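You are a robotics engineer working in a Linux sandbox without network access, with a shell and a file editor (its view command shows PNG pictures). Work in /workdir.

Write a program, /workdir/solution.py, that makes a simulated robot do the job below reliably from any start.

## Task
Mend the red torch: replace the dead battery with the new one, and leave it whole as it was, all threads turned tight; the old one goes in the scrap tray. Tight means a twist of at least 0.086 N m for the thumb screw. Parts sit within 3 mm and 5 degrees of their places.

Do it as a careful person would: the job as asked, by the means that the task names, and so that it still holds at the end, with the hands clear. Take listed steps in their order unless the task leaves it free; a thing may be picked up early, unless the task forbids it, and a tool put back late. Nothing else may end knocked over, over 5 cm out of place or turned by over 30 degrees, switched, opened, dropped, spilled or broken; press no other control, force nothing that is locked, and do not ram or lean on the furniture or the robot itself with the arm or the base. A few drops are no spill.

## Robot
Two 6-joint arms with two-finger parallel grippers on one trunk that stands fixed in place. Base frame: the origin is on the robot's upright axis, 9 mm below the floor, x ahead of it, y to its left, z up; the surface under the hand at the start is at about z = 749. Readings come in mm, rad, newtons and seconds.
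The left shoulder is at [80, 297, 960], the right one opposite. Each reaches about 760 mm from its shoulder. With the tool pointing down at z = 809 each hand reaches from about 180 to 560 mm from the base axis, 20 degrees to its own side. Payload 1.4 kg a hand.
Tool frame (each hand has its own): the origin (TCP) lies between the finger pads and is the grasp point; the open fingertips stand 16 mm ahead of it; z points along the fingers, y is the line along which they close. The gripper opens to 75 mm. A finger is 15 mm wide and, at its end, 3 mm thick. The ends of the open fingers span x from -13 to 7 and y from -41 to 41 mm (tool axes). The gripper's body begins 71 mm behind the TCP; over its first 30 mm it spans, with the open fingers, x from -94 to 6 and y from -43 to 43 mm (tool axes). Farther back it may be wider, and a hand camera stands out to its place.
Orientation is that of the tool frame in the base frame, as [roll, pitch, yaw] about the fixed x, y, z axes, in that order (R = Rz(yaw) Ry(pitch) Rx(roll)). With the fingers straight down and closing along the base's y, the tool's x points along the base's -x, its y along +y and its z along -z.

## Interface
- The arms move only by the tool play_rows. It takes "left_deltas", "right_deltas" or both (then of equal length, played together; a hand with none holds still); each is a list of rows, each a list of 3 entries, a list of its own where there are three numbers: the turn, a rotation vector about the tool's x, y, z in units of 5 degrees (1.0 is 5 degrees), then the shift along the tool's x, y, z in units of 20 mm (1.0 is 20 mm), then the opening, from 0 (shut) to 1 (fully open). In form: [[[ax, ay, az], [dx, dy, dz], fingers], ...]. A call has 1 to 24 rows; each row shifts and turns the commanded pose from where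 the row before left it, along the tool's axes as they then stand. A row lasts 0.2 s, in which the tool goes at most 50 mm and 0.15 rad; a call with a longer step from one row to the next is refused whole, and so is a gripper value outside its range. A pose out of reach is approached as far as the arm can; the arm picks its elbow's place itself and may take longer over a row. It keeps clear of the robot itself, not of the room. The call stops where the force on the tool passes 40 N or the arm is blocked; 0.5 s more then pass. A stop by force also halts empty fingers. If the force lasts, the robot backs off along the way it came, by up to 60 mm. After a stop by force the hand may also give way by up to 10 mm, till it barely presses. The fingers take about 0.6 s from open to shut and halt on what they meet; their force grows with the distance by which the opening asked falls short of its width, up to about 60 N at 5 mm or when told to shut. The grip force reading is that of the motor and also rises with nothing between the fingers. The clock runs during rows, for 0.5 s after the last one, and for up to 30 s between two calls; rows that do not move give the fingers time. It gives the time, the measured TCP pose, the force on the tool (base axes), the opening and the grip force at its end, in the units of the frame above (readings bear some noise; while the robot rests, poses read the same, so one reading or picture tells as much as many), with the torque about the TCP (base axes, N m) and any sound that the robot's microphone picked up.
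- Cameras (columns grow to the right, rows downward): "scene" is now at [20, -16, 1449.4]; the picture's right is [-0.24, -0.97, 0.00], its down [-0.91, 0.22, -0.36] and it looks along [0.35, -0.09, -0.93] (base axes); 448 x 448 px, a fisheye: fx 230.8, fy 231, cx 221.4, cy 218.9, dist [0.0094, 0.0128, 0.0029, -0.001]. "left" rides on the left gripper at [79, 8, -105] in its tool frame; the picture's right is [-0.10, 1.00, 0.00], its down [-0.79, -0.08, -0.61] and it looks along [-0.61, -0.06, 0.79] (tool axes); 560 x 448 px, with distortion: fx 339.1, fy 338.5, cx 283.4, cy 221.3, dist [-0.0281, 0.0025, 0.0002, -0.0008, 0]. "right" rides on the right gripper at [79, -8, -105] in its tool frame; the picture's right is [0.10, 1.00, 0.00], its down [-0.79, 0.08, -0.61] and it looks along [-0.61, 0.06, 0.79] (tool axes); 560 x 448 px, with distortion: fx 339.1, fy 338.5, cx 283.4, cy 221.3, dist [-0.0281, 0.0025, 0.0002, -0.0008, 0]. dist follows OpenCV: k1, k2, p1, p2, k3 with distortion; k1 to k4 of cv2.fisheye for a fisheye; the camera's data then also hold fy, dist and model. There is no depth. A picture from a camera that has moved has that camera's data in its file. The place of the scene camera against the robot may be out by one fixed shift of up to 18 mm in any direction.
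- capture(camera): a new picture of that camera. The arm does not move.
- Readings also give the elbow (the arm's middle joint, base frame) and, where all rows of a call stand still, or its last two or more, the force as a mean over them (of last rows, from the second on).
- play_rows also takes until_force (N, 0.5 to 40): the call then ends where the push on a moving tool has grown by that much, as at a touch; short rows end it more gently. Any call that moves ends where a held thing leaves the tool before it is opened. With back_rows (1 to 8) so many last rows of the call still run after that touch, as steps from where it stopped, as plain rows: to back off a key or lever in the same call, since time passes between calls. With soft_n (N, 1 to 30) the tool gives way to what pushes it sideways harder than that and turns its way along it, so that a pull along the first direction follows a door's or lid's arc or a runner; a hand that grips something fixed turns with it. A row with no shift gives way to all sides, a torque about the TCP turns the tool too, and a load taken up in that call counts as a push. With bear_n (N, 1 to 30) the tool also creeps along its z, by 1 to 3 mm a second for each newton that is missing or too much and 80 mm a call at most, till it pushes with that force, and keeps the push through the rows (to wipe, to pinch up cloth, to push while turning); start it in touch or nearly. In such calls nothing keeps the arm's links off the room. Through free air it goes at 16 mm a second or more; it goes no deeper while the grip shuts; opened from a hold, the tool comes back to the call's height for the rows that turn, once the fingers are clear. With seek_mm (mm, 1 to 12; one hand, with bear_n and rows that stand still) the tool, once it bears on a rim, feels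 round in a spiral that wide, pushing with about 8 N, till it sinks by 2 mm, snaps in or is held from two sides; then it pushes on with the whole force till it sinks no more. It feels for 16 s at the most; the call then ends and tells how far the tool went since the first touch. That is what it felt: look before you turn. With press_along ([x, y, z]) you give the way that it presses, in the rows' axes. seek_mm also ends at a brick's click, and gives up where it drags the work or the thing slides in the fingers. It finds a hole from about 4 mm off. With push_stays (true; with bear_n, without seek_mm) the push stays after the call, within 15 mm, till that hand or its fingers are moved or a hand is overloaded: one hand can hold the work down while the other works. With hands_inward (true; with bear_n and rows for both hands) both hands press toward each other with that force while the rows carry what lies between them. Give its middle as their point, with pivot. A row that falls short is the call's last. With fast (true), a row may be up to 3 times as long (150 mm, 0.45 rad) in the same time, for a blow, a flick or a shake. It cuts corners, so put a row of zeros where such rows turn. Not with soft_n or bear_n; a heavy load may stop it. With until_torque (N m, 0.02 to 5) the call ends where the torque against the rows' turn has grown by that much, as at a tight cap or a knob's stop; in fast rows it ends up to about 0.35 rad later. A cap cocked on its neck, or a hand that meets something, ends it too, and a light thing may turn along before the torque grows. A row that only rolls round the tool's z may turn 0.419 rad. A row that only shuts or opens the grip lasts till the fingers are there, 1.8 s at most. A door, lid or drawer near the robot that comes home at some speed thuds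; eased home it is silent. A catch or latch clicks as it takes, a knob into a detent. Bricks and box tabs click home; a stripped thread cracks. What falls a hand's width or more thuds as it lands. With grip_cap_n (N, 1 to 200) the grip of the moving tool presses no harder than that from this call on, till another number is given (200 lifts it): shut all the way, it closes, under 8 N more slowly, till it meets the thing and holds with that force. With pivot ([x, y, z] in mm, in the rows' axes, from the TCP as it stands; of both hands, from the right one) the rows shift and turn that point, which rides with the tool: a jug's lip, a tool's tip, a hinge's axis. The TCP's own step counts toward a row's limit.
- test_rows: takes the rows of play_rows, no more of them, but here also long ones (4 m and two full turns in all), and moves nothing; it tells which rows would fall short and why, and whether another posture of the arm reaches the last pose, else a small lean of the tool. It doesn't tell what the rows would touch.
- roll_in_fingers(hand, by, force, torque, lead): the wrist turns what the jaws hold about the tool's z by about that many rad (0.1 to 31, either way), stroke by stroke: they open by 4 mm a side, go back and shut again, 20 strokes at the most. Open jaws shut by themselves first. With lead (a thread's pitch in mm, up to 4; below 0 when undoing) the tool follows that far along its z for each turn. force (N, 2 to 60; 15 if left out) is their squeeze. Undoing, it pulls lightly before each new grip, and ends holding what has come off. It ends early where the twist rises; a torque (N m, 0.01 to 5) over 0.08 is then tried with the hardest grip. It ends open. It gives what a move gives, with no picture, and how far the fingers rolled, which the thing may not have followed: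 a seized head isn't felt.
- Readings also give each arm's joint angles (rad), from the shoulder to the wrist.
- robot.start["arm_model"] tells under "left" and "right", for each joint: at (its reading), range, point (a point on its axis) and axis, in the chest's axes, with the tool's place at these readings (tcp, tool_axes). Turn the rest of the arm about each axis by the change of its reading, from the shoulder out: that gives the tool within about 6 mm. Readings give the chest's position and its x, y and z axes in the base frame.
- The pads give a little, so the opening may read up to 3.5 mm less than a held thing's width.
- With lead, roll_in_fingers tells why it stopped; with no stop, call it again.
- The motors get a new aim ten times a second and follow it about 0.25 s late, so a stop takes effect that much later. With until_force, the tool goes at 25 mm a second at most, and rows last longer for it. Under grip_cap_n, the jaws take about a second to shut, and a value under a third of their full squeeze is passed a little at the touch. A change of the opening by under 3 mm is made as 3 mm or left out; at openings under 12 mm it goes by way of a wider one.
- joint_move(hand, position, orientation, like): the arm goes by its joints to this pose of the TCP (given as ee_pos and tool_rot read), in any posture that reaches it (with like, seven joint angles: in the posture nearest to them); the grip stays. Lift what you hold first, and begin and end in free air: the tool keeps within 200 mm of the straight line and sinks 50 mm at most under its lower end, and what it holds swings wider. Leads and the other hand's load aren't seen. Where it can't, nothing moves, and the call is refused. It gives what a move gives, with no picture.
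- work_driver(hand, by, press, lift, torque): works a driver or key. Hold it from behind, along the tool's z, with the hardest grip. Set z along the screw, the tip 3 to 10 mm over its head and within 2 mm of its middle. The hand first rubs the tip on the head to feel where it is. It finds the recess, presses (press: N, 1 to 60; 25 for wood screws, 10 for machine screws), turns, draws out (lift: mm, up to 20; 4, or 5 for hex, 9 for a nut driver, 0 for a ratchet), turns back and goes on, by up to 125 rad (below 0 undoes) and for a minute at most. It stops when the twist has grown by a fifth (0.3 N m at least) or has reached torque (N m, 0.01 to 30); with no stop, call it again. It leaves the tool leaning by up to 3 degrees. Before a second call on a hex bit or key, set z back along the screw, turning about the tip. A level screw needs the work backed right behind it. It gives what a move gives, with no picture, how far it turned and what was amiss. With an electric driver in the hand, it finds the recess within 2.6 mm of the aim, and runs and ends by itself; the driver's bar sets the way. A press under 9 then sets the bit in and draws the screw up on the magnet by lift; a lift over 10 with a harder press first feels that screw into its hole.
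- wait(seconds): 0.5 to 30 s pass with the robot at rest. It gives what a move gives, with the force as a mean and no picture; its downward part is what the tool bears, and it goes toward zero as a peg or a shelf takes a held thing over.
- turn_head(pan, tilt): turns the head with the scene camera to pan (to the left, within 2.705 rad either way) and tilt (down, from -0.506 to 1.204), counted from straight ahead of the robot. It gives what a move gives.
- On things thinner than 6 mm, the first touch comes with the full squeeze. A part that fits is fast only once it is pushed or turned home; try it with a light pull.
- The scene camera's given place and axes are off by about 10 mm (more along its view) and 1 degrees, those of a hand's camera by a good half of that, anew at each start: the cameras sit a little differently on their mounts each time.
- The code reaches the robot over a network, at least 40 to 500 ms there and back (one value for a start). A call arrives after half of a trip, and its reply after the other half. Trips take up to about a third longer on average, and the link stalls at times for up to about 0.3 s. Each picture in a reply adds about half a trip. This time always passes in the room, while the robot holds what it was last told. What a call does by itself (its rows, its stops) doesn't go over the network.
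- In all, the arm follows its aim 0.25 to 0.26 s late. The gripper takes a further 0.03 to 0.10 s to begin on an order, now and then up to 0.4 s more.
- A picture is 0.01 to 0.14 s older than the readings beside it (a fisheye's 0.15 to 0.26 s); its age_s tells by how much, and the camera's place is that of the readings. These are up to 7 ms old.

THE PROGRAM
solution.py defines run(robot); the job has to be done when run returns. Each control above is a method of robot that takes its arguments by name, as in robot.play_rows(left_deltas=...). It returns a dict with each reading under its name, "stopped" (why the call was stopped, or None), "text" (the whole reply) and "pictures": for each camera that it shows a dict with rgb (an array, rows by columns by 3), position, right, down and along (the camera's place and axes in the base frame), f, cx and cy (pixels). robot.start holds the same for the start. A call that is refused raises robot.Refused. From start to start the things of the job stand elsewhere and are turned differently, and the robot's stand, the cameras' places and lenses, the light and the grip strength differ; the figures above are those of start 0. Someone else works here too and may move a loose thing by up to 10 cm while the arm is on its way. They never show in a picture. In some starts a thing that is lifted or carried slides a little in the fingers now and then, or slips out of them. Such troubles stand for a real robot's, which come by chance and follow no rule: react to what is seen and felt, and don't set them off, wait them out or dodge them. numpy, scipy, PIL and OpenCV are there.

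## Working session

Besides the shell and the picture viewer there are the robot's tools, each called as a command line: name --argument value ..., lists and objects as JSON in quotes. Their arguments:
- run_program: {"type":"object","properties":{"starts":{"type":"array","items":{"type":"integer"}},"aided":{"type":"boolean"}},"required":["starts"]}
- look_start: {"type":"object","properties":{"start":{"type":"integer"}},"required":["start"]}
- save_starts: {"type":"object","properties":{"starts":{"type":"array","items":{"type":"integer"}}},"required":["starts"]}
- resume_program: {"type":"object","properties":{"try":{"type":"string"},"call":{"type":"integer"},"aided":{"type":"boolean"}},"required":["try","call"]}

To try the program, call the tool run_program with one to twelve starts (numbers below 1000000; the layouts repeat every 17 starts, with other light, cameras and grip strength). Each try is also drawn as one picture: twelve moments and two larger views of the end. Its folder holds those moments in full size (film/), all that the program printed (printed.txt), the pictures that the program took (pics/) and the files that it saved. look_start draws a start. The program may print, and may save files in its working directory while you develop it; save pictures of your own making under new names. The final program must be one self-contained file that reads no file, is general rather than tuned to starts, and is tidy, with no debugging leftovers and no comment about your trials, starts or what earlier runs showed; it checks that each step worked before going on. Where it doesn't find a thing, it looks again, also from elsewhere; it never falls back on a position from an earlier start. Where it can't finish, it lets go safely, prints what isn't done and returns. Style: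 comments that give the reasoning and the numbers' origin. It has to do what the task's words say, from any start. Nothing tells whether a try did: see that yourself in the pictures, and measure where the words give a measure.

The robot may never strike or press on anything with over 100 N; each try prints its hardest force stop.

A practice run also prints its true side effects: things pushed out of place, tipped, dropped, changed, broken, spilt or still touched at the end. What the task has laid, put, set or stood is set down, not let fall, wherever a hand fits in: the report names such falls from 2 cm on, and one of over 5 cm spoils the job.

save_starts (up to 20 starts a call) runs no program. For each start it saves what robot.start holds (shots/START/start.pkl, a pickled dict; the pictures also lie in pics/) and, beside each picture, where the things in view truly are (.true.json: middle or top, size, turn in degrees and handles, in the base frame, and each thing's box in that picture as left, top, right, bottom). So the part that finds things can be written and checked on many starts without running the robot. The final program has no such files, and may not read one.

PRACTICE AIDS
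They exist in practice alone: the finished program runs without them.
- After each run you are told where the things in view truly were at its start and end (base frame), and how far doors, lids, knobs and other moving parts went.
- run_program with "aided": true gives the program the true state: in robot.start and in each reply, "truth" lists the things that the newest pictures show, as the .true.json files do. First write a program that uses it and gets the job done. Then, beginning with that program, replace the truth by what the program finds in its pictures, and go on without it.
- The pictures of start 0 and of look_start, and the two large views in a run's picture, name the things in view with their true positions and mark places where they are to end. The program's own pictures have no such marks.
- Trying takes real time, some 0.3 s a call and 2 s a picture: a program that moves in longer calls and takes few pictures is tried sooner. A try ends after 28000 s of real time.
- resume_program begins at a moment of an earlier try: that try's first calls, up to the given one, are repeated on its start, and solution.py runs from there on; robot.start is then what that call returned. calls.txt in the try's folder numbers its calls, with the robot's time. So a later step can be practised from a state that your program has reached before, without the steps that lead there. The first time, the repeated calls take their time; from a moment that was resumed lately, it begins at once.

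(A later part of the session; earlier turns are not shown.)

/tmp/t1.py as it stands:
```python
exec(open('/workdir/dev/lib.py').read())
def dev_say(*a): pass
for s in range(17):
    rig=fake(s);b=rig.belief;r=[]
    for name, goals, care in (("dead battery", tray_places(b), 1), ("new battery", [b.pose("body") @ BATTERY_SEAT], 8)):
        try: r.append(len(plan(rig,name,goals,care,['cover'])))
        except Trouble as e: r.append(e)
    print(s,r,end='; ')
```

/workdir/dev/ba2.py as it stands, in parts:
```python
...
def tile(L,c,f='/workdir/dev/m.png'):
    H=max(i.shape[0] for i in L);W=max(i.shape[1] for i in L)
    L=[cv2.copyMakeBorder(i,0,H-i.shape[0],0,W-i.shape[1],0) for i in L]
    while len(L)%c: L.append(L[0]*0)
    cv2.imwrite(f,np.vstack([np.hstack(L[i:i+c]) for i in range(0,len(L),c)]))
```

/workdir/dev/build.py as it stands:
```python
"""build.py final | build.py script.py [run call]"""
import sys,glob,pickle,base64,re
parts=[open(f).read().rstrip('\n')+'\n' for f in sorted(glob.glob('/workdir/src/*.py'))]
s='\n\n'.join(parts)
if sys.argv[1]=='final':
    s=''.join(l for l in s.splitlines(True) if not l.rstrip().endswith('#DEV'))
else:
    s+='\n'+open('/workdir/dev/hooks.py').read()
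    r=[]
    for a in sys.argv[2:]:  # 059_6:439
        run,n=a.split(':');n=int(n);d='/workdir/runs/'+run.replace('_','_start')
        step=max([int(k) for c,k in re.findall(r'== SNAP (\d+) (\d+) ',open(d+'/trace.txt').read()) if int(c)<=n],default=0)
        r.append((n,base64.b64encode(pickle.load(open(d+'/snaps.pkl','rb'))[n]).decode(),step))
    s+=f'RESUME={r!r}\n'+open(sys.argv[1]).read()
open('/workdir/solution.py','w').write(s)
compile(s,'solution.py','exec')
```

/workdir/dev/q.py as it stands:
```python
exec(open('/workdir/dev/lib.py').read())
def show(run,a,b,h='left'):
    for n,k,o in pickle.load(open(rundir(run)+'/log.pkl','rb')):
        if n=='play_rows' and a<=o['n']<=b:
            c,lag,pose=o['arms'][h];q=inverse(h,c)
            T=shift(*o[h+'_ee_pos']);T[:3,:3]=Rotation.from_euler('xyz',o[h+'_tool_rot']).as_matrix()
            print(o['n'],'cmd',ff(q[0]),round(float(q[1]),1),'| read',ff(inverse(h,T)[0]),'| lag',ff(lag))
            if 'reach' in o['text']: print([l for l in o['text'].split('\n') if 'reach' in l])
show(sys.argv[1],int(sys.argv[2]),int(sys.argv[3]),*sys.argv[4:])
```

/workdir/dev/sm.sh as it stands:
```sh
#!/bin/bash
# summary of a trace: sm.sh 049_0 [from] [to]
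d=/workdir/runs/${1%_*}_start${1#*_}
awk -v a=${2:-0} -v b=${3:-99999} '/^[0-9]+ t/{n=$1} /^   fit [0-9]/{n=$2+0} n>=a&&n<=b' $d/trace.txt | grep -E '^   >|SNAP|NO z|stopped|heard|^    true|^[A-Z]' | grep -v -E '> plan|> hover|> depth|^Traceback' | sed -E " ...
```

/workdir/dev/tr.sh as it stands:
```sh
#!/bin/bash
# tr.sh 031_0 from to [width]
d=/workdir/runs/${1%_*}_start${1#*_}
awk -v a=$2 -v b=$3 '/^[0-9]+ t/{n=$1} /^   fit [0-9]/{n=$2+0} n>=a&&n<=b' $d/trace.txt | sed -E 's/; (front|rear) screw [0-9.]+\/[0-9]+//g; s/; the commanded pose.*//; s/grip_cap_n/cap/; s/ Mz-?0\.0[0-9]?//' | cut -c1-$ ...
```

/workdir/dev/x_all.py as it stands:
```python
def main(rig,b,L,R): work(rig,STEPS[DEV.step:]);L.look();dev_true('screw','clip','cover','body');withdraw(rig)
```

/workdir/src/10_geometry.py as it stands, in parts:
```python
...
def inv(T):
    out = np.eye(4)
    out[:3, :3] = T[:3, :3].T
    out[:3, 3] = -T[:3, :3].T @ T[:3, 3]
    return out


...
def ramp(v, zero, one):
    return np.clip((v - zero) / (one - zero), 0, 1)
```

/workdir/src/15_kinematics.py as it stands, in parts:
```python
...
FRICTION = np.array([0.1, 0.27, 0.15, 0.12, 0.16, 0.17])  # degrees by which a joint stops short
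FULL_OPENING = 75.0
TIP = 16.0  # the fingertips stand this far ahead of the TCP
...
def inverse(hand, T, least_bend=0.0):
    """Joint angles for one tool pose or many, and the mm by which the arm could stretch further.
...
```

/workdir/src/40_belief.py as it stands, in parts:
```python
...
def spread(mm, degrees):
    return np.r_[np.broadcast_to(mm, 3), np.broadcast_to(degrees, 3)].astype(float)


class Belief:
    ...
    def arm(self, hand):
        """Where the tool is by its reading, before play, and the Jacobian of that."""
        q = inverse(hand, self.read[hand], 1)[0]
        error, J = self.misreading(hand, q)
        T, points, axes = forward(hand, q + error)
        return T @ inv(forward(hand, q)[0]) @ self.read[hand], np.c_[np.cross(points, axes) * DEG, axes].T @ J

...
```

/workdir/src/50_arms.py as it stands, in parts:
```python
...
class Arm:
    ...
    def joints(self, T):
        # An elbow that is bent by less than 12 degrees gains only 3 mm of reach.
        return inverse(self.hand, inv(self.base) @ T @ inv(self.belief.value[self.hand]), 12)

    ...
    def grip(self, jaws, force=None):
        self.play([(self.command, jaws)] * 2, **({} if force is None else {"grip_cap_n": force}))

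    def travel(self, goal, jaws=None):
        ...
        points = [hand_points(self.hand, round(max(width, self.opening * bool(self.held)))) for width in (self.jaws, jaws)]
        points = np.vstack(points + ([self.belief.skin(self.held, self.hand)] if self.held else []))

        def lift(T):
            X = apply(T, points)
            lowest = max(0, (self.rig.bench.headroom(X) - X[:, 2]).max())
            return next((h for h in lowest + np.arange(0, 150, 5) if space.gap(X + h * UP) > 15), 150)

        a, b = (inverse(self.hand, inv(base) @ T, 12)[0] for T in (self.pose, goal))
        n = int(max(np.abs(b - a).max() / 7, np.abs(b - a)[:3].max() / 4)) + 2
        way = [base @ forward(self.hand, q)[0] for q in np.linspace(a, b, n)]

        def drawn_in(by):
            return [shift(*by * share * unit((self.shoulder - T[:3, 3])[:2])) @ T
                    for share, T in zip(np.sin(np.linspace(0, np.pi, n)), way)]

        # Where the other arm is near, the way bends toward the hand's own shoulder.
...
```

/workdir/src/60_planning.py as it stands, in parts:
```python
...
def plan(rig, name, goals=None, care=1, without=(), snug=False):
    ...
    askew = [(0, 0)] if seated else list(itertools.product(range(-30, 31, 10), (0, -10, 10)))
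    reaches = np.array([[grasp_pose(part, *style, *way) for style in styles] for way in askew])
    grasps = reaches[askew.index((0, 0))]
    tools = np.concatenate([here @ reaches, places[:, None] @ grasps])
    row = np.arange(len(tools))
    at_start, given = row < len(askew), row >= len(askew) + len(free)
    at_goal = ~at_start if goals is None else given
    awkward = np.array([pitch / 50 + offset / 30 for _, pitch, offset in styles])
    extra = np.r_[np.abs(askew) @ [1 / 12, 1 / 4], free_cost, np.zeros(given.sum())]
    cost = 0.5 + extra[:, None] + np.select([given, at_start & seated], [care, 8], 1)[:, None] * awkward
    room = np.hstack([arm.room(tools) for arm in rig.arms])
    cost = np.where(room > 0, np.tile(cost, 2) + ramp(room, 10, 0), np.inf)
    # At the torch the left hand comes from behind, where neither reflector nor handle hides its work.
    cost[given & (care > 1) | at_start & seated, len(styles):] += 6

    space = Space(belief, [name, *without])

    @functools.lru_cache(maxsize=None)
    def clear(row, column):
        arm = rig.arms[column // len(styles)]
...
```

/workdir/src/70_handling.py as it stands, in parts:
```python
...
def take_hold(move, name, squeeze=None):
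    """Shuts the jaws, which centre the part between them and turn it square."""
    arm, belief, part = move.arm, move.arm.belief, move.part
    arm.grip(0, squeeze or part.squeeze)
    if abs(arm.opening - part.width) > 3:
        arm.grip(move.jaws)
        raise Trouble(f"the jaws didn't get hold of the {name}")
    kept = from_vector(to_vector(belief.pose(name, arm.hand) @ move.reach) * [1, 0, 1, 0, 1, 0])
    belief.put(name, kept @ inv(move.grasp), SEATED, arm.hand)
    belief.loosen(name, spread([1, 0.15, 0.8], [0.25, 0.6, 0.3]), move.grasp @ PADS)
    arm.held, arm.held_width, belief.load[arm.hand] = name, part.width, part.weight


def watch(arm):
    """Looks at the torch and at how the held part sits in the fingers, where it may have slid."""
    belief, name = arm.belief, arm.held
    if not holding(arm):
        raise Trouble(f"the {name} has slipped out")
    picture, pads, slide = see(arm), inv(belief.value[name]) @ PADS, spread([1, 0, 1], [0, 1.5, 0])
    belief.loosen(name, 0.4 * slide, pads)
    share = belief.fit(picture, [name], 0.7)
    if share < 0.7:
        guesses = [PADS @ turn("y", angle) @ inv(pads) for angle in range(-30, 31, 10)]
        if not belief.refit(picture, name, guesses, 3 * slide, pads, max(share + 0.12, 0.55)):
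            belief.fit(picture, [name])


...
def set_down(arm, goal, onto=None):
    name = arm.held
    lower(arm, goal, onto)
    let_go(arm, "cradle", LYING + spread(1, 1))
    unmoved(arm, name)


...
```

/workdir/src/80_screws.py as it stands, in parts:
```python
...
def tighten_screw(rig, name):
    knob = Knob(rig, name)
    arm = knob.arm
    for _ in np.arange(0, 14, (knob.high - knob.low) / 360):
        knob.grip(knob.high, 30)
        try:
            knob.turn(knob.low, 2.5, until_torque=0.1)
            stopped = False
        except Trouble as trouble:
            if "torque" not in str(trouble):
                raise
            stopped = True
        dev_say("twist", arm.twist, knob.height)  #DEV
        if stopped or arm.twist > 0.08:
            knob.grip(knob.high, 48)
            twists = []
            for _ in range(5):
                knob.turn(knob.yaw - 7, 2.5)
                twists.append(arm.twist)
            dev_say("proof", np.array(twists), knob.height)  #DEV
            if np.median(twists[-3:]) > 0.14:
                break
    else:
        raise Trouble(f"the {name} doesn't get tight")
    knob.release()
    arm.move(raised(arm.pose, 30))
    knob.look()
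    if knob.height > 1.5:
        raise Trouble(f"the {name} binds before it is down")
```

```bash
cd /workdir && cat > /tmp/e.py <<'EOF'
from dev.ed import *
sub('50','''        # An elbow that is bent by less than 12 degrees gains only 3 mm of reach.
        return inverse(self.hand, inv(self.base) @ T @ inv(self.belief.value[self.hand]), 12)''','''        return inverse(self.hand, inv(self.base) @ T @ inv(self.belief.value[self.hand]), LEAST_BEND)''')
sub('50','inv(base) @ T, 12)[0]','inv(base) @ T, LEAST_BEND)[0]')
sub('15','FULL_OPENING = 75.0','LEAST_BEND = 17  # a straighter elbow gains only 5 mm of reach and is read up to 12 degrees wrong\nFULL_OPENING = 75.0')
sub('60','np.where(room > 0, np.tile(cost, 2) + ramp(room, 10, 0), np.inf)','np.where(room > -4, np.tile(cost, 2) + 2 * ramp(room, 12, -4), np.inf)')
sub('60','np.abs(askew) @ [1 / 12, 1 / 4]','np.abs(askew) @ [1 / 7, 1 / 4]')
sub('70','''    arm.grip(0, squeeze or part.squeeze)
    if abs(''','''    arm.grip(0, squeeze or part.squeeze)
    for _ in range(2):
        if 0.4 < arm.opening - part.width < 10:  # friction holds it askew
            arm.grip(min(arm.opening + 6, FULL_OPENING))
            arm.grip(0)
    if abs(''')
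sub('70','guesses, 3 * slide, pads','guesses, spread([3, 0.5, 3], [2, 4.5, 2]), pads')
sub('70','LYING + spread(1, 1))','LYING + spread(1, [1, 3, 1]))')
sub('80','''            knob.grip(knob.high, 48)
            twists = []
            for _ in range(5):''','''            knob.grip(knob.high, 54)
            twists = []
            for _ in range(6):''')
sub('80','''dev_say("proof", np.array(twists), knob.height)''','''dev_say("proof", 100 * np.array(twists).round(2), knob.height)''')
sub('80','np.median(twists[-3:]) > 0.14','np.median(twists[1:]) > 0.14')
EOF
PYTHONPATH=. python3 /tmp/e.py; python3 /tmp/t1.py; python3 dev/build.py dev/x_all.py 059_2:234
```

```text
0 [2, 2]; 1 [2, 2]; 2 [2, 2]; 3 [2, 2]; 4 [2, 2]; 5 [1, 2]; 6 [2, 2]; 7 [2, 2]; 8 [2, 1]; 9 [2, 2]; 10 [2, 2]; 11 [2, 2]; 12 [2, 2]; 13 [2, 2]; 14 [2, 2]; 15 [2, 2]; 16 [2, 2]; 
```

run_program --starts '[0,1,3,10,11,13,14,15]' --aided true

```text
start 0: the program ran to its end; ended at 1073 s after 707 calls; force stops 0; side effects: none; picture: runs/063_start0/film.png
truly, at the start (base frame, mm): new battery middle [600.0, -52.0, 764.0], turned -117.0 degrees; case cover middle [442.0, 164.0, 809.0], turned -51.0 degrees; grip clip middle [456.0, 222.0, 793.0], turned -51.0 degrees; thumb screw middle [366.0, 234.0, 808.0], turned -51.0 degrees; scrap tray top [459.0, -76.0, 753.0], turned -51.0 degrees; torch body middle [442.0, 164.0, 786.0], turned -51.0 degrees; scrap tray middle [459.0, -76.0, 762.0], turned -51.0 degrees; leaflet middle [694.0, 335.0, 882.0], turned -57.0 degrees; brown mailer right lid wing middle [196.0, 575.0, 751.0], turned to 0.0 degrees (shut 90.0, open 0.0)
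truly, at the end (base frame, mm): case cover middle [443.0, 162.0, 809.0], turned -51.0 degrees; grip clip middle [458.0, 220.0, 793.0], turned -51.0 degrees; thumb screw middle [368.0, 232.0, 808.0], turned -158.0 degrees; dead battery middle [460.0, -74.0, 768.0], turned -51.0 degrees; scrap tray top [459.0, -76.0, 753.0], turned -51.0 degrees; brown mailer right inner wall middle [126.0, 402.0, 751.0], turned to -0.0 degrees (shut 90.0, open 0.0); brown mailer right lid wing middle [196.0, 575.0, 751.0], turned to 0.0 degrees (shut 90.0, open 0.0); scrap tray middle [459.0, -76.0, 762.0], turned -51.0 degrees; brown mailer lid middle [136.0, 649.0, 751.0], turned to -0.0 degrees (shut 90.0, open 0.0); torch body middle [443.0, 162.0, 786.0], turned -51.0 degrees; brown mailer back wall middle [73.0, 597.0, 751.0], turned to -0.0 degrees (shut 90.0, open 0.0); brown mailer tuck flap middle [196.0, 698.0, 751.0], turned to -0.0 degrees (shut 90.0, open 0.0); brown mailer middle [9.0, 544.0, 751.0], turned -51.0 degrees; leaflet middle [694.0, 335.0, 882.0], turned -57.0 degrees; leaflet middle [334.0, 831.0, 882.0], turned -51.0 degrees; brown mailer front wall middle [-55.0, 492.0, 751.0], turned to 0.0 degrees (shut 90.0, open 0.0)
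truly, parts that move: brown mailer right lid wing turns from 90 (shut) to 0 (open) degrees: 0 at the start, 0 to 0 on the way, 0 at the end; brown mailer lid turns from 90 (shut) to 0 (open) degrees: -0 at the start, -0 to -0 on the way, -0 at the end; brown mailer back wall turns from 90 (shut) to 0 (open) degrees: -0 at the start, -0 to -0 on the way, -0 at the end; brown mailer front wall turns from 90 (shut) to 0 (open) degrees: 0 at the start, 0 to 0 on the way, 0 at the end; brown mailer right inner wall turns from 90 (shut) to 0 (open) degrees: -0 at the start, -0 to -0 on the way, -0 at the end; brown mailer right back ear turns from 90 (shut) to 0 (open) degrees: 0 at the start, 0 to 0 on the way, 0 at the end; brown mailer tuck flap turns from 90 (shut) to 0 (open) degrees: -0 at the start, -0 to -0 on the way, -0 at the end; brown mailer right wall top turns from 90 (shut) to 0 (open) degrees: -0 at the start, -0 to -0 on the way, -0 at the end
185 the left arm is out of reach
188 the left arm is out of reach
424 the cover isn't on its seat

start 1: the program ran to its end; ended at 1036 s after 624 calls; force stops 0; side effects: none; picture: runs/063_start1/film.png
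truly, at the start (base frame, mm): new battery middle [636.0, 26.0, 747.0], turned -160.0 degrees; case cover middle [467.0, 171.0, 791.0], turned -47.0 degrees; grip clip middle [477.0, 230.0, 775.0], turned -47.0 degrees; thumb screw middle [387.0, 235.0, 790.0], turned -47.0 degrees; thumb screw middle [484.0, 132.0, 790.0], turned -47.0 degrees; scrap tray top [500.0, -67.0, 736.0], turned -47.0 degrees; torch body middle [467.0, 171.0, 769.0], turned -47.0 degrees; scrap tray middle [500.0, -67.0, 744.0], turned -47.0 degrees; leaflet middle [627.0, 430.0, 864.0], turned -44.0 degrees
truly, at the end (base frame, mm): case cover middle [468.0, 170.0, 791.0], turned -47.0 degrees; grip clip middle [478.0, 229.0, 775.0], turned -47.0 degrees; thumb screw middle [388.0, 235.0, 790.0], turned -176.0 degrees; dead battery middle [500.0, -70.0, 751.0], turned -47.0 degrees; scrap tray top [500.0, -67.0, 736.0], turned -47.0 degrees; brown mailer right lid wing middle [194.0, 565.0, 733.0], turned to 0.0 degrees (shut 90.0, open 0.0); leaflet middle [627.0, 430.0, 864.0], turned -44.0 degrees; scrap tray middle [500.0, -67.0, 744.0], turned -47.0 degrees; brown mailer lid middle [130.0, 635.0, 733.0], turned to -0.0 degrees (shut 90.0, open 0.0); brown mailer back wall middle [70.0, 579.0, 733.0], turned to -0.0 degrees (shut 90.0, open 0.0); torch body middle [468.0, 170.0, 769.0], turned -47.0 degrees; brown mailer tuck flap middle [186.0, 688.0, 733.0], turned to -0.0 degrees (shut 90.0, open 0.0); brown mailer middle [10.0, 522.0, 733.0], turned -47.0 degrees; brown mailer front wall middle [-51.0, 465.0, 733.0], turned to 0.0 degrees (shut 90.0, open 0.0); leaflet middle [315.0, 829.0, 864.0], turned -47.0 degrees
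truly, parts that move: brown mailer lid turns from 90 (shut) to 0 (open) degrees: -0 at the start, -0 to -0 on the way, -0 at the end; brown mailer back wall turns from 90 (shut) to 0 (open) degrees: -0 at the start, -0 to -0 on the way, -0 at the end; brown mailer tuck flap turns from 90 (shut) to 0 (open) degrees: -0 at the start, -0 to -0 on the way, -0 at the end; brown mailer front wall turns from 90 (shut) to 0 (open) degrees: 0 at the start, 0 to 0 on the way, 0 at the end; brown mailer left lid wing turns from 90 (shut) to 0 (open) degrees: 0 at the start, 0 to 0 on the way, 0 at the end; brown mailer right inner wall turns from 90 (shut) to 0 (open) degrees: -0 at the start, -0 to -0 on the way, -0 at the end; brown mailer right lid wing turns from 90 (shut) to 0 (open) degrees: 0 at the start, 0 to 0 on the way, 0 at the end; brown mailer right back ear turns from 90 (shut) to 0 (open) degrees: 0 at the start, 0 to 0 on the way, 0 at the end

start 3: the program ran to its end; ended at 428 s after 299 calls; force stops 0; side effects: none; picture: runs/063_start3/film.png
truly, at the start (base frame, mm): new battery middle [609.0, 179.0, 761.0], turned -48.0 degrees; case cover middle [464.0, 163.0, 806.0], turned -42.0 degrees; grip clip middle [469.0, 223.0, 789.0], turned -42.0 degrees; thumb screw middle [378.0, 220.0, 805.0], turned -42.0 degrees; scrap tray top [517.0, -71.0, 750.0], turned -42.0 degrees; torch body middle [464.0, 163.0, 783.0], turned -42.0 degrees; scrap tray middle [517.0, -71.0, 759.0], turned -42.0 degrees; brown mailer right lid wing middle [158.0, 532.0, 748.0], turned to 0.0 degrees (shut 90.0, open 0.0); brown mailer back wall middle [33.0, 535.0, 748.0], turned to -0.0 degrees (shut 90.0, open 0.0); brown mailer middle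 [-23.0, 473.0, 748.0], turned -42.0 degrees; brown mailer lid middle [87.0, 596.0, 748.0], turned to -0.0 degrees (shut 90.0, open 0.0)
truly, at the end (base frame, mm): new battery middle [431.0, 172.0, 784.0], turned -42.0 degrees; side lamp middle [313.0, 293.0, 751.0], turned -42.0 degrees; case cover middle [334.0, 80.0, 766.0], turned -41.0 degrees; battery keeper middle [235.0, 307.0, 751.0], turned -37.0 degrees; grip clip middle [340.0, 139.0, 757.0], turned -41.0 degrees; dead battery middle [515.0, -71.0, 765.0], turned -42.0 degrees; scrap tray top [517.0, -71.0, 750.0], turned -42.0 degrees; brown mailer right lid wing middle [158.0, 532.0, 748.0], turned to 0.0 degrees (shut 90.0, open 0.0); torch body middle [465.0, 162.0, 783.0], turned -42.0 degrees; brown mailer middle [-23.0, 473.0, 748.0], turned -42.0 degrees; brown mailer back wall middle [33.0, 535.0, 748.0], turned to -0.0 degrees (shut 90.0, open 0.0); brown mailer lid middle [87.0, 596.0, 748.0], turned to -0.0 degrees (shut 90.0, open 0.0); brown mailer tuck flap middle [139.0, 653.0, 748.0], turned to -0.0 degrees (shut 90.0, open 0.0); brown mailer left back ear middle [-45.0, 602.0, 748.0], turned to 0.0 degrees (shut 90.0, open 0.0); scrap tray middle [517.0, -71.0, 759.0], turned -42.0 degrees; brown mailer left lid wing middle [16.0, 659.0, 748.0], turned to 0.0 degrees (shut 90.0, open 0.0)
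truly, parts that move: brown mailer right lid wing turns from 90 (shut) to 0 (open) degrees: 0 at the start, 0 to 0 on the way, 0 at the end; brown mailer back wall turns from 90 (shut) to 0 (open) degrees: -0 at the start, -0 to -0 on the way, -0 at the end; brown mailer lid turns from 90 (shut) to 0 (open) degrees: -0 at the start, -0 to -0 on the way, -0 at the end; brown mailer tuck flap turns from 90 (shut) to 0 (open) degrees: -0 at the start, -0 to -0 on the way, -0 at the end; brown mailer left lid wing turns from 90 (shut) to 0 (open) degrees: 0 at the start, 0 to 0 on the way, 0 at the end; brown mailer right inner wall turns from 90 (shut) to 0 (open) degrees: -0 at the start, -0 to -0 on the way, -0 at the end; brown mailer right wall top turns from 90 (shut) to 0 (open) degrees: -0 at the start, -0 to -0 on the way, -0 at the end; brown mailer right outer wall turns from 90 (shut) to 0 (open) degrees: -0 at the start, -0 to -0 on the way, -0 at the end
290 the left arm is out of reach
293 the left arm is out of reach
296 the left arm is out of reach
299 the left arm is out of reach
FAILED RuntimeError('too many')

start 10: the program ran to its end; ended at 1464 s after 870 calls; force stops 0; side effects: none; picture: runs/063_start10/film.png
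truly, at the start (base frame, mm): new battery middle [633.0, -301.0, 755.0], turned -145.0 degrees; case cover middle [451.0, -87.0, 800.0], turned -84.0 degrees; grip clip middle [495.0, -46.0, 784.0], turned -84.0 degrees; thumb screw middle [426.0, 13.0, 799.0], turned -84.0 degrees; scrap tray top [333.0, -297.0, 744.0], turned -84.0 degrees; scrap tray middle [333.0, -297.0, 753.0], turned -84.0 degrees; brown mailer right outer wall middle [311.0, 355.0, 742.0], turned to -0.0 degrees (shut 90.0, open 0.0); brown mailer middle [299.0, 469.0, 742.0], turned -84.0 degrees; brown mailer right wall top middle [314.0, 320.0, 742.0], turned to -0.0 degrees (shut 90.0, open 0.0); brown mailer right front ear middle [228.0, 359.0, 742.0], turned to -0.0 degrees (shut 90.0, open 0.0); brown mailer right back ear middle [391.0, 376.0, 742.0], turned to 0.0 degrees (shut 90.0, open 0.0); brown mailer front wall middle [217.0, 460.0, 742.0], turned to 0.0 degrees (shut 90.0, open 0.0); brown mailer right inner wall middle [318.0, 286.0, 742.0], turned to -0.0 degrees (shut 90.0, open 0.0); brown mailer back wall middle [382.0, 478.0, 742.0], turned to -0.0 degrees (shut 90.0, open 0.0); brown mailer right lid wing middle [472.0, 392.0, 742.0], turned to 0.0 degrees (shut 90.0, open 0.0); brown mailer lid middle [462.0, 486.0, 742.0], turned to -0.0 degrees (shut 90.0, open 0.0)
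truly, at the end (base frame, mm): case cover middle [451.0, -89.0, 800.0], turned -84.0 degrees; grip clip middle [495.0, -49.0, 784.0], turned -84.0 degrees; thumb screw middle [427.0, 11.0, 799.0], turned -22.0 degrees; dead battery middle [329.0, -296.0, 760.0], turned -85.0 degrees; scrap tray top [333.0, -297.0, 744.0], turned -84.0 degrees; brown mailer right outer wall middle [311.0, 355.0, 742.0], turned to -0.0 degrees (shut 90.0, open 0.0); brown mailer middle [299.0, 469.0, 742.0], turned -84.0 degrees; scrap tray middle [333.0, -297.0, 753.0], turned -84.0 degrees; brown mailer right wall top middle [314.0, 320.0, 742.0], turned to -0.0 degrees (shut 90.0, open 0.0); brown mailer right back ear middle [391.0, 376.0, 742.0], turned to 0.0 degrees (shut 90.0, open 0.0); brown mailer right front ear middle [228.0, 359.0, 742.0], turned to -0.0 degrees (shut 90.0, open 0.0); brown mailer front wall middle [217.0, 460.0, 742.0], turned to 0.0 degrees (shut 90.0, open 0.0); brown mailer back wall middle [382.0, 478.0, 742.0], turned to -0.0 degrees (shut 90.0, open 0.0); brown mailer right inner wall middle [318.0, 286.0, 742.0], turned to -0.0 degrees (shut 90.0, open 0.0); brown mailer right lid wing middle [472.0, 392.0, 742.0], turned to 0.0 degrees (shut 90.0, open 0.0); brown mailer left outer wall middle [287.0, 583.0, 742.0], turned to -0.0 degrees (shut 90.0, open 0.0)
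truly, parts that move: brown mailer right outer wall turns from 90 (shut) to 0 (open) degrees: -0 at the start, -0 to -0 on the way, -0 at the end; brown mailer right wall top turns from 90 (shut) to 0 (open) degrees: -0 at the start, -0 to -0 on the way, -0 at the end; brown mailer right front ear turns from 90 (shut) to 0 (open) degrees: -0 at the start, -0 to -0 on the way, -0 at the end; brown mailer right back ear turns from 90 (shut) to 0 (open) degrees: 0 at the start, 0 to 0 on the way, 0 at the end; brown mailer front wall turns from 90 (shut) to 0 (open) degrees: 0 at the start, 0 to 0 on the way, 0 at the end; brown mailer right inner wall turns from 90 (shut) to 0 (open) degrees: -0 at the start, -0 to -0 on the way, -0 at the end; brown mailer back wall turns from 90 (shut) to 0 (open) degrees: -0 at the start, -0 to -0 on the way, -0 at the end; brown mailer right lid wing turns from 90 (shut) to 0 (open) degrees: 0 at the start, 0 to 0 on the way, 0 at the end
523 the cover isn't on its seat

start 11: the program ran to its end; ended at 921 s after 657 calls; force stops 0; side effects: none; picture: runs/063_start11/film.png
truly, at the start (base frame, mm): new battery middle [648.0, 61.0, 750.0], turned 60.0 degrees; case cover middle [479.0, 145.0, 794.0], turned -50.0 degrees; grip clip middle [492.0, 203.0, 778.0], turned -50.0 degrees; thumb screw middle [403.0, 215.0, 793.0], turned -50.0 degrees; scrap tray top [496.0, -95.0, 739.0], turned -50.0 degrees; torch body middle [479.0, 145.0, 772.0], turned -50.0 degrees; brown mailer right inner wall middle [161.0, 383.0, 736.0], turned to -0.0 degrees (shut 90.0, open 0.0); scrap tray middle [496.0, -95.0, 747.0], turned -50.0 degrees; leaflet middle [669.0, 395.0, 868.0], turned -45.0 degrees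; brown mailer right lid wing middle [232.0, 556.0, 736.0], turned to 0.0 degrees (shut 90.0, open 0.0)
truly, at the end (base frame, mm): case cover middle [479.0, 145.0, 794.0], turned -51.0 degrees; grip clip middle [493.0, 203.0, 778.0], turned -50.0 degrees; thumb screw middle [403.0, 215.0, 793.0], turned -157.0 degrees; thumb screw middle [492.0, 105.0, 793.0], turned -79.0 degrees; dead battery middle [497.0, -99.0, 754.0], turned -51.0 degrees; scrap tray top [496.0, -95.0, 739.0], turned -50.0 degrees; brown mailer right inner wall middle [161.0, 383.0, 736.0], turned to -0.0 degrees (shut 90.0, open 0.0); brown mailer right lid wing middle [232.0, 556.0, 736.0], turned to 0.0 degrees (shut 90.0, open 0.0); brown mailer lid middle [171.0, 630.0, 736.0], turned to -0.0 degrees (shut 90.0, open 0.0); brown mailer back wall middle [109.0, 578.0, 736.0], turned to -0.0 degrees (shut 90.0, open 0.0); brown mailer tuck flap middle [231.0, 679.0, 736.0], turned to -0.0 degrees (shut 90.0, open 0.0); scrap tray middle [496.0, -95.0, 747.0], turned -50.0 degrees; brown mailer middle [44.0, 525.0, 736.0], turned -50.0 degrees; leaflet middle [669.0, 395.0, 868.0], turned -45.0 degrees; brown mailer front wall middle [-19.0, 472.0, 736.0], turned to 0.0 degrees (shut 90.0, open 0.0); torch body middle [478.0, 145.0, 772.0], turned -51.0 degrees
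truly, parts that move: brown mailer right inner wall turns from 90 (shut) to 0 (open) degrees: -0 at the start, -0 to -0 on the way, -0 at the end; brown mailer right lid wing turns from 90 (shut) to 0 (open) degrees: 0 at the start, 0 to 0 on the way, 0 at the end; brown mailer lid turns from 90 (shut) to 0 (open) degrees: -0 at the start, -0 to -0 on the way, -0 at the end; brown mailer back wall turns from 90 (shut) to 0 (open) degrees: -0 at the start, -0 to -0 on the way, -0 at the end; brown mailer front wall turns from 90 (shut) to 0 (open) degrees: 0 at the start, 0 to 0 on the way, 0 at the end; brown mailer left lid wing turns from 90 (shut) to 0 (open) degrees: 0 at the start, 0 to 0 on the way, 0 at the end; brown mailer right back ear turns from 90 (shut) to 0 (open) degrees: 0 at the start, 0 to 0 on the way, 0 at the end; brown mailer tuck flap turns from 90 (shut) to 0 (open) degrees: -0 at the start, -0 to -0 on the way, -0 at the end

start 13: the program ran to its end; ended at 1032 s after 695 calls; force stops 0; side effects: none; picture: runs/063_start13/film.png
truly, at the start (base frame, mm): new battery middle [717.0, 6.0, 745.0], turned 4.0 degrees; case cover middle [478.0, 69.0, 790.0], turned -42.0 degrees; grip clip middle [483.0, 128.0, 774.0], turned -42.0 degrees; thumb screw middle [392.0, 126.0, 789.0], turned -42.0 degrees; scrap tray top [532.0, -166.0, 734.0], turned -42.0 degrees; torch body middle [478.0, 69.0, 767.0], turned -42.0 degrees; scrap tray middle [532.0, -166.0, 743.0], turned -42.0 degrees; brown mailer right lid wing middle [171.0, 437.0, 732.0], turned to 0.0 degrees (shut 90.0, open 0.0)
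truly, at the end (base frame, mm): case cover middle [478.0, 70.0, 790.0], turned -42.0 degrees; grip clip middle [482.0, 129.0, 774.0], turned -42.0 degrees; thumb screw middle [392.0, 126.0, 789.0], turned -175.0 degrees; thumb screw middle [498.0, 32.0, 789.0], turned -72.0 degrees; dead battery middle [532.0, -168.0, 750.0], turned -42.0 degrees; scrap tray top [532.0, -166.0, 734.0], turned -42.0 degrees; brown mailer right lid wing middle [171.0, 437.0, 732.0], turned to 0.0 degrees (shut 90.0, open 0.0); brown mailer tuck flap middle [152.0, 558.0, 732.0], turned to -0.0 degrees (shut 90.0, open 0.0); brown mailer lid middle [100.0, 500.0, 732.0], turned to -0.0 degrees (shut 90.0, open 0.0); leaflet middle [267.0, 710.0, 863.0], turned -42.0 degrees; brown mailer left lid wing middle [29.0, 563.0, 732.0], turned to 0.0 degrees (shut 90.0, open 0.0); scrap tray middle [532.0, -166.0, 743.0], turned -42.0 degrees; brown mailer left back ear middle [-32.0, 506.0, 732.0], turned to 0.0 degrees (shut 90.0, open 0.0); brown mailer front wall middle [-64.0, 315.0, 732.0], turned to 0.0 degrees (shut 90.0, open 0.0)
truly, parts that move: brown mailer right lid wing turns from 90 (shut) to 0 (open) degrees: 0 at the start, 0 to 0 on the way, 0 at the end; brown mailer tuck flap turns from 90 (shut) to 0 (open) degrees: -0 at the start, -0 to -0 on the way, -0 at the end; brown mailer lid turns from 90 (shut) to 0 (open) degrees: -0 at the start, -0 to -0 on the way, -0 at the end; brown mailer left lid wing turns from 90 (shut) to 0 (open) degrees: 0 at the start, 0 to 0 on the way, 0 at the end; brown mailer left back ear turns from 90 (shut) to 0 (open) degrees: 0 at the start, 0 to 0 on the way, 0 at the end; brown mailer right inner wall turns from 90 (shut) to 0 (open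) degrees: -0 at the start, -0 to -0 on the way, -0 at the end; brown mailer right wall top turns from 90 (shut) to 0 (open) degrees: -0 at the start, -0 to -0 on the way, -0 at the end; brown mailer right outer wall turns from 90 (shut) to 0 (open) degrees: -0 at the start, -0 to -0 on the way, -0 at the end

start 14: the program ran to its end; ended at 1092 s after 662 calls; force stops 0; side effects: none; picture: runs/063_start14/film.png
truly, at the start (base frame, mm): new battery middle [679.0, -26.0, 754.0], turned 146.0 degrees; case cover middle [472.0, 124.0, 798.0], turned -42.0 degrees; grip clip middle [477.0, 183.0, 782.0], turned -42.0 degrees; thumb screw middle [387.0, 182.0, 797.0], turned -42.0 degrees; scrap tray top [524.0, -111.0, 743.0], turned -42.0 degrees; torch body middle [472.0, 124.0, 776.0], turned -42.0 degrees; scrap tray middle [524.0, -111.0, 751.0], turned -42.0 degrees; leaflet middle [701.0, 262.0, 872.0], turned -27.0 degrees
truly, at the end (base frame, mm): case cover middle [472.0, 124.0, 798.0], turned -43.0 degrees; grip clip middle [478.0, 183.0, 782.0], turned -43.0 degrees; thumb screw middle [387.0, 182.0, 797.0], turned -172.0 degrees; thumb screw middle [492.0, 86.0, 797.0], turned -60.0 degrees; dead battery middle [518.0, -110.0, 758.0], turned -42.0 degrees; scrap tray top [524.0, -111.0, 743.0], turned -42.0 degrees; brown mailer lid middle [98.0, 559.0, 740.0], turned to -0.0 degrees (shut 90.0, open 0.0); brown mailer back wall middle [44.0, 499.0, 740.0], turned to -0.0 degrees (shut 90.0, open 0.0); leaflet middle [268.0, 767.0, 872.0], turned -42.0 degrees; torch body middle [472.0, 123.0, 776.0], turned -43.0 degrees; brown mailer left lid wing middle [28.0, 622.0, 740.0], turned to 0.0 degrees (shut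 90.0, open 0.0); leaflet middle [693.0, 277.0, 872.0], turned -29.0 degrees; scrap tray middle [524.0, -111.0, 751.0], turned -42.0 degrees; brown mailer left back ear middle [-33.0, 566.0, 740.0], turned to 0.0 degrees (shut 90.0, open 0.0); brown mailer front wall middle [-68.0, 376.0, 740.0], turned to 0.0 degrees (shut 90.0, open 0.0)
truly, parts that move: brown mailer lid turns from 90 (shut) to 0 (open) degrees: -0 at the start, -0 to -0 on the way, -0 at the end; brown mailer tuck flap turns from 90 (shut) to 0 (open) degrees: -0 at the start, -0 to -0 on the way, -0 at the end; brown mailer back wall turns from 90 (shut) to 0 (open) degrees: -0 at the start, -0 to -0 on the way, -0 at the end; brown mailer left lid wing turns from 90 (shut) to 0 (open) degrees: 0 at the start, 0 to 0 on the way, 0 at the end; brown mailer left back ear turns from 90 (shut) to 0 (open) degrees: 0 at the start, 0 to 0 on the way, 0 at the end; brown mailer front wall turns from 90 (shut) to 0 (open) degrees: 0 at the start, 0 to 0 on the way, 0 at the end; brown mailer right lid wing turns from 90 (shut) to 0 (open) degrees: 0 at the start, 0 to 0 on the way, 0 at the end; brown mailer right inner wall turns from 90 (shut) to 0 (open) degrees: -0 at the start, -0 to -0 on the way, -0 at the end
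314 the left arm is out of reach
317 the left arm is out of reach

start 15: the program ran to its end; ended at 210 s after 150 calls; force stops 4, the hardest at 168 N; side effects: wt screw1 is still touched; picture: runs/063_start15/film.png
truly, at the start (base frame, mm): new battery middle [661.0, -97.0, 750.0], turned -56.0 degrees; case cover middle [505.0, 65.0, 795.0], turned -39.0 degrees; grip clip middle [507.0, 124.0, 779.0], turned -39.0 degrees; thumb screw middle [417.0, 118.0, 794.0], turned -39.0 degrees; thumb screw middle [528.0, 28.0, 794.0], turned -39.0 degrees; scrap tray top [570.0, -167.0, 739.0], turned -39.0 degrees; scrap tray middle [570.0, -167.0, 748.0], turned -39.0 degrees; torch body middle [505.0, 65.0, 772.0], turned -39.0 degrees; brown mailer right lid wing middle [182.0, 418.0, 737.0], turned to 0.0 degrees (shut 90.0, open 0.0)
truly, at the end (base frame, mm): new battery middle [661.0, -97.0, 750.0], turned -56.0 degrees; case cover middle [507.0, 64.0, 795.0], turned -39.0 degrees; grip clip middle [508.0, 124.0, 779.0], turned -39.0 degrees; thumb screw middle [418.0, 116.0, 794.0], turned -39.0 degrees; thumb screw middle [436.0, 241.0, 768.0], turned 100.0 degrees; scrap tray top [570.0, -167.0, 739.0], turned -39.0 degrees; torch body middle [507.0, 64.0, 772.0], turned -39.0 degrees; leaflet middle [721.0, 173.0, 868.0], turned -29.0 degrees; brown mailer right lid wing middle [182.0, 418.0, 737.0], turned to 0.0 degrees (shut 90.0, open 0.0); brown mailer lid middle [108.0, 478.0, 737.0], turned to -0.0 degrees (shut 90.0, open 0.0); brown mailer tuck flap middle [157.0, 538.0, 737.0], turned to -0.0 degrees (shut 90.0, open 0.0); scrap tray middle [570.0, -167.0, 748.0], turned -39.0 degrees
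truly, parts that move: brown mailer right lid wing turns from 90 (shut) to 0 (open) degrees: 0 at the start, 0 to 0 on the way, 0 at the end; brown mailer tuck flap turns from 90 (shut) to 0 (open) degrees: -0 at the start, -0 to -0 on the way, -0 at the end; brown mailer lid turns from 90 (shut) to 0 (open) degrees: -0 at the start, -0 to -0 on the way, -0 at the end; brown mailer left lid wing turns from 90 (shut) to 0 (open) degrees: 0 at the start, 0 to 0 on the way, 0 at the end; brown mailer front wall turns from 90 (shut) to 0 (open) degrees: 0 at the start, 0 to 0 on the way, 0 at the end; brown mailer right back ear turns from 90 (shut) to 0 (open) degrees: 0 at the start, 0 to 0 on the way, 0 at the end; brown mailer right inner wall turns from 90 (shut) to 0 (open) degrees: -0 at the start, -0 to -0 on the way, -0 at the end; brown mailer right wall top turns from 90 (shut) to 0 (open) degrees: -0 at the start, -0 to -0 on the way, -0 at the end
147 ed its limit at 168 N (the readings are from after the stop)
148 sed its limit at 52 N (the readings are from after the stop)
149 sed its limit at 52 N (the readings are from after the stop)
150 sed its limit at 49 N (the readings are from after the stop)
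FAILED RuntimeError('too many')
```

```bash
cd /workdir && git init -q 2>/dev/null; cp -r src /tmp/src_063; dev/sm.sh 063_15; dev/tr.sh 063_15 136 149 200 | grep -v "^   fit.*cradle"; python3 dev/q.py 063_15 144 148; python3 dev/q.py 063_3 288 293;  python3 dev/q.py 063_0 184 188; python3 dev/q.py 063_14 313 317
```

```text
# 23 1 torch, the tray and the new battery|front screw left 32 -54.58 73.42|out 3.35 0.7 -0.6 42.1 0.0 0.2 -0.3|out 14.88 0.6 -0.5 41.7 -0.1 0.2 0.1|down 25.86|rubbed 22.62|NO 146l 0.54 front screw|147 push[63.1 38.5 -47.4] 'stopped': 'stopped in row 6 (left hand): the force on the tool passed its|Trying to take the front screw out: the left arm stopped in row 6 (left hand): the force on the tool|at play < drive < follow < move < settle < enter < insert < remove_screw|# 147 trouble|front screw left 32 -50.53 69.47|148 push[37.9 23.0 -24.0] 'stopped': 'stopped in row 2 (left hand): the force on the tool passed its|Trying to take the front screw out: the left arm stopped in row 2 (left hand): the force on the tool|at play < drive < follow < move < travel < go < enter < insert < empty_hand < free_hands < recover|# 148 trouble|front screw left 32 -50.53 69.47|149 push[34.7 21.1 -20.9] 'stopped': 'stopped in row 2 (left hand): the force on the tool passed its|Trying to take the front screw out: the left arm stopped in row 2 (left hand): the force on the tool|at play < drive < follow < move < travel < go < enter < insert < empty_hand < free_hands < recover|# 149 trouble|front screw left 32 -50.53 69.47|150 push[36.7 22.1 -22.7] 'stopped': 'stopped in row 2 (left hand): the force on the tool passed its|Trying to take the front screw out: the left arm stopped in row 2 (left hand): the force on the tool|at play < drive < follow < move < travel < go < enter <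 insert < empty_hand < free_hands < recover|# 150 trouble|# 150 end|
136 t191 L1  tip[-184.7 95.3 70.9] r[30.9 34.0 0.1] push[-0.1 -0.2 -0.1] o16.6 g25 
137 t192 L1  tip[-183.7 94.5 70.1] r[31.1 33.8 -0.4] push[-0.6 -0.1 0.9] o16.6 g26 
138 t193 L1  tip[-184.3 94.9 70.5] r[30.6 33.8 0.5] push[0.1 -0.4 0.2] o16.6 g25 
   > hover -0.1 0.4 29.1 0.3 -0.3 -0.1
139 t194 L5  tip[-174.9 100.3 67.3] r[31.0 36.3 -0.1] push[0.4 0.3 -2.7] o16.6 g25 
   > down 25.86
140 t200 L24  tip[-182.0 96.1 66.1] r[30.8 34.8 0.1] push[0.1 -0.1 -1.0] o16.6 g25 
141 t201 L1  tip[-179.3 98.1 64.0] r[30.9 35.2 0.0] push[0.7 0.3 -2.3] o16.6 g25 
   > rubbed 22.62
142 t201 L1  tip[-183.9 95.2 71.4] r[30.8 33.8 -0.0] push[-1.0 -0.6 1.9] o16.6 g25 
143 t202 L1  tip[-183.7 96.1 72.9] r[31.0 33.9 -0.0] push[-0.3 -0.2 0.5] o16.6 g25 
144 t203 L1  tip[-183.4 95.6 72.9] r[30.9 33.9 -0.0] push[-0.3 -0.2 0.5] o16.6 g25 
145 t204 L1  tip[-184.6 95.1 72.9] r[30.9 33.9 -0.0] push[0.0 -0.0 -0.1] o16.6 g25 
   fit 146l 0.54 NO z1.7 front screw 0.54/109 [-0.5 0.6 -0.5 0.3 0.3 0.0]
   fit 146l 0.85 z2.5 front screw 0.85/110 [-5.7 8.0 2.3 7.8 5.7 0.3]
147 t207 L8  tip[-143.4 119.6 27.7] r[30.2 61.8 0.4] push[63.1 38.5 -47.4] o16.9 g23 {'stopped': 'stopped in row 6 (left hand): the force on the tool passed its limit at 168 N (the readings are from a
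Trying to take the front screw out: the left arm stopped in row 6 (left hand): the force on the tool passed its limit at 168 N (the readings are from after the stop)
   > at play < drive < follow < move < settle < enter < insert < remove_screw
== SNAP 147 trouble (261 s)
   > front screw left 32 -50.53 69.47
148 t208 L2  tip[-146.3 119.0 23.5] r[30.5 60.8 0.2] push[37.9 23.0 -24.0] o16.9 g23 {'stopped': 'stopped in row 2 (left hand): the force on the tool passed its limit at 52 N (the readings are from af
Trying to take the front screw out: the left arm stopped in row 2 (left hand): the force on the tool passed its limit at 52 N (the readings are from after the stop)
   > at play < drive < follow < move < travel < go < enter < insert < empty_hand < free_hands < recover
== SNAP 148 trouble (262 s)
   > front screw left 32 -50.53 69.47
149 t209 L2  tip[-146.6 118.9 23.4] r[30.8 60.8 -0.1] push[34.7 21.1 -20.9] o16.9 g23 {'stopped': 'stopped in row 2 (left hand): the force on the tool passed its limit at 52 N (the readings are from a
Trying to take the front screw out: the left arm stopped in row 2 (left hand): the force on the tool passed its limit at 52 N (the readings are from after the stop)
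   > at play < drive < follow < move < travel < go < enter < insert < empty_hand < free_hands < recover
== SNAP 149 trouble (263 s)
   > front screw left 32 -50.53 69.47
144 cmd 9.8 8.1 138.9 -4.1 90.5 0.4 278.1 | read 9.8 8.7 138.6 -3.9 90.9 0.2 | lag 0.0 0.2 -0.1 0.1 0.1 -0.1
145 cmd 9.7 8.0 138.9 -4.0 90.5 0.5 278.3 | read 9.8 8.5 138.8 -3.9 90.8 0.2 | lag 0.0 0.3 -0.1 0.0 0.1 -0.1
147 cmd 10.1 64.0 150.0 -88.0 91.7 -1.1 323.5 | read 10.0 35.8 154.4 -74.3 91.3 -0.7 | lag 0.1 0.2 -0.1 -0.0 0.1 -0.1
148 cmd 9.7 49.5 149.9 -88.0 91.0 -1.2 323.1 | read 9.8 36.1 154.4 -73.7 91.2 -0.6 | lag 0.1 0.2 -0.1 -0.0 0.1 -0.1
288 cmd 24.0 12.6 133.7 36.4 91.9 -17.5 257.8 | read 24.0 12.9 133.9 35.9 91.6 -17.7 | lag -0.0 -0.1 -0.1 -0.2 -0.2 -0.0
290 cmd 20.0 -0.0 149.9 40.4 94.6 -106.1 323.1 | read 20.1 1.1 149.2 39.7 94.1 -102.7 | lag -0.0 -0.1 0.1 -0.3 -0.2 -0.0
["left hand out of reach, approached as far as the arm can: row 13 (row 13: the arm would meet the robot's body; short by 2.0 mm and 0.07 rad)"]
291 cmd 20.1 1.1 149.2 39.7 94.1 -102.7 320.3 | read 20.0 1.1 149.2 39.7 94.1 -102.7 | lag -0.0 -0.1 0.1 -0.3 -0.2 -0.0
292 cmd 20.0 -8.5 142.8 55.6 94.5 -102.6 293.9 | read 19.9 -8.6 142.9 56.0 94.6 -102.7 | lag -0.0 -0.1 0.1 -0.3 -0.2 -0.0
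293 cmd 20.1 0.7 149.8 40.0 94.1 -106.3 322.7 | read 20.0 -0.4 149.4 41.3 94.2 -105.7 | lag -0.1 -0.2 0.0 0.0 -0.0 -0.1
["left hand out of reach, approached as far as the arm can: row 3 (row 3: the arm would meet the robot's body; short by 3.0 mm and 0.0 rad)"]
184 cmd 17.6 -15.9 150.0 -43.8 87.8 -61.0 323.5 | read 17.5 -16.1 150.8 -43.0 87.5 -60.6 | lag 0.2 0.2 -0.5 0.1 0.0 -0.0
185 cmd -162.0 -54.7 152.8 111.8 92.0 120.0 335.5 | read 17.4 -75.9 152.7 57.8 87.6 -60.9 | lag 0.1 -0.2 -0.2 -0.4 -0.1 -0.0
["left hand out of reach, approached as far as the arm can: row 7 (row 7: the arm would meet the robot's body; short by 23.0 mm and 0.07 rad)"]
186 cmd 17.4 -73.4 148.8 58.2 88.0 -60.9 318.6 | read 15.8 -74.3 148.7 58.8 87.1 -61.8 | lag 0.1 -0.2 -0.2 -0.4 -0.1 -0.0
188 cmd 12.2 19.8 120.0 63.7 78.2 91.2 206.3 | read 14.9 -47.2 139.9 60.0 85.2 -16.7 | lag 0.1 -0.2 -0.2 -0.4 -0.1 -0.0
["left hand out of reach, approached as far as the arm can: row 8 (row 8: the arm would meet the robot's body; short by 6.0 mm and 0.122 rad)"]
314 cmd 1.5 2.1 144.4 34.6 100.8 -63.4 300.5 | read 14.4 5.7 146.6 31.9 136.0 65.7 | lag -0.2 -0.0 0.4 -0.3 0.1 -0.1
["left hand out of reach, approached as far as the arm can: row 6 (row 6: the arm would meet the robot's body; short by 5.0 mm and 0.105 rad)"]
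315 cmd 14.4 5.7 146.6 31.9 136.0 65.7 309.5 | read 14.4 5.7 146.6 31.9 136.0 65.7 | lag -0.2 -0.0 0.4 -0.3 0.1 -0.1
316 cmd 14.7 -4.0 140.5 47.4 135.8 65.7 284.5 | read 14.7 -3.5 140.3 47.7 136.0 66.1 | lag -0.2 -0.0 0.4 -0.3 0.1 -0.1
317 cmd -2.1 0.4 144.2 36.1 91.5 -97.3 299.5 | read 10.2 -2.4 141.2 44.7 123.0 18.9 | lag -0.1 0.1 0.1 -0.1 0.1 0.1
["left hand out of reach, approached as far as the arm can: row 8 (row 8: the arm would meet the robot's body; short by 2.0 mm and 0.105 rad)"]
```

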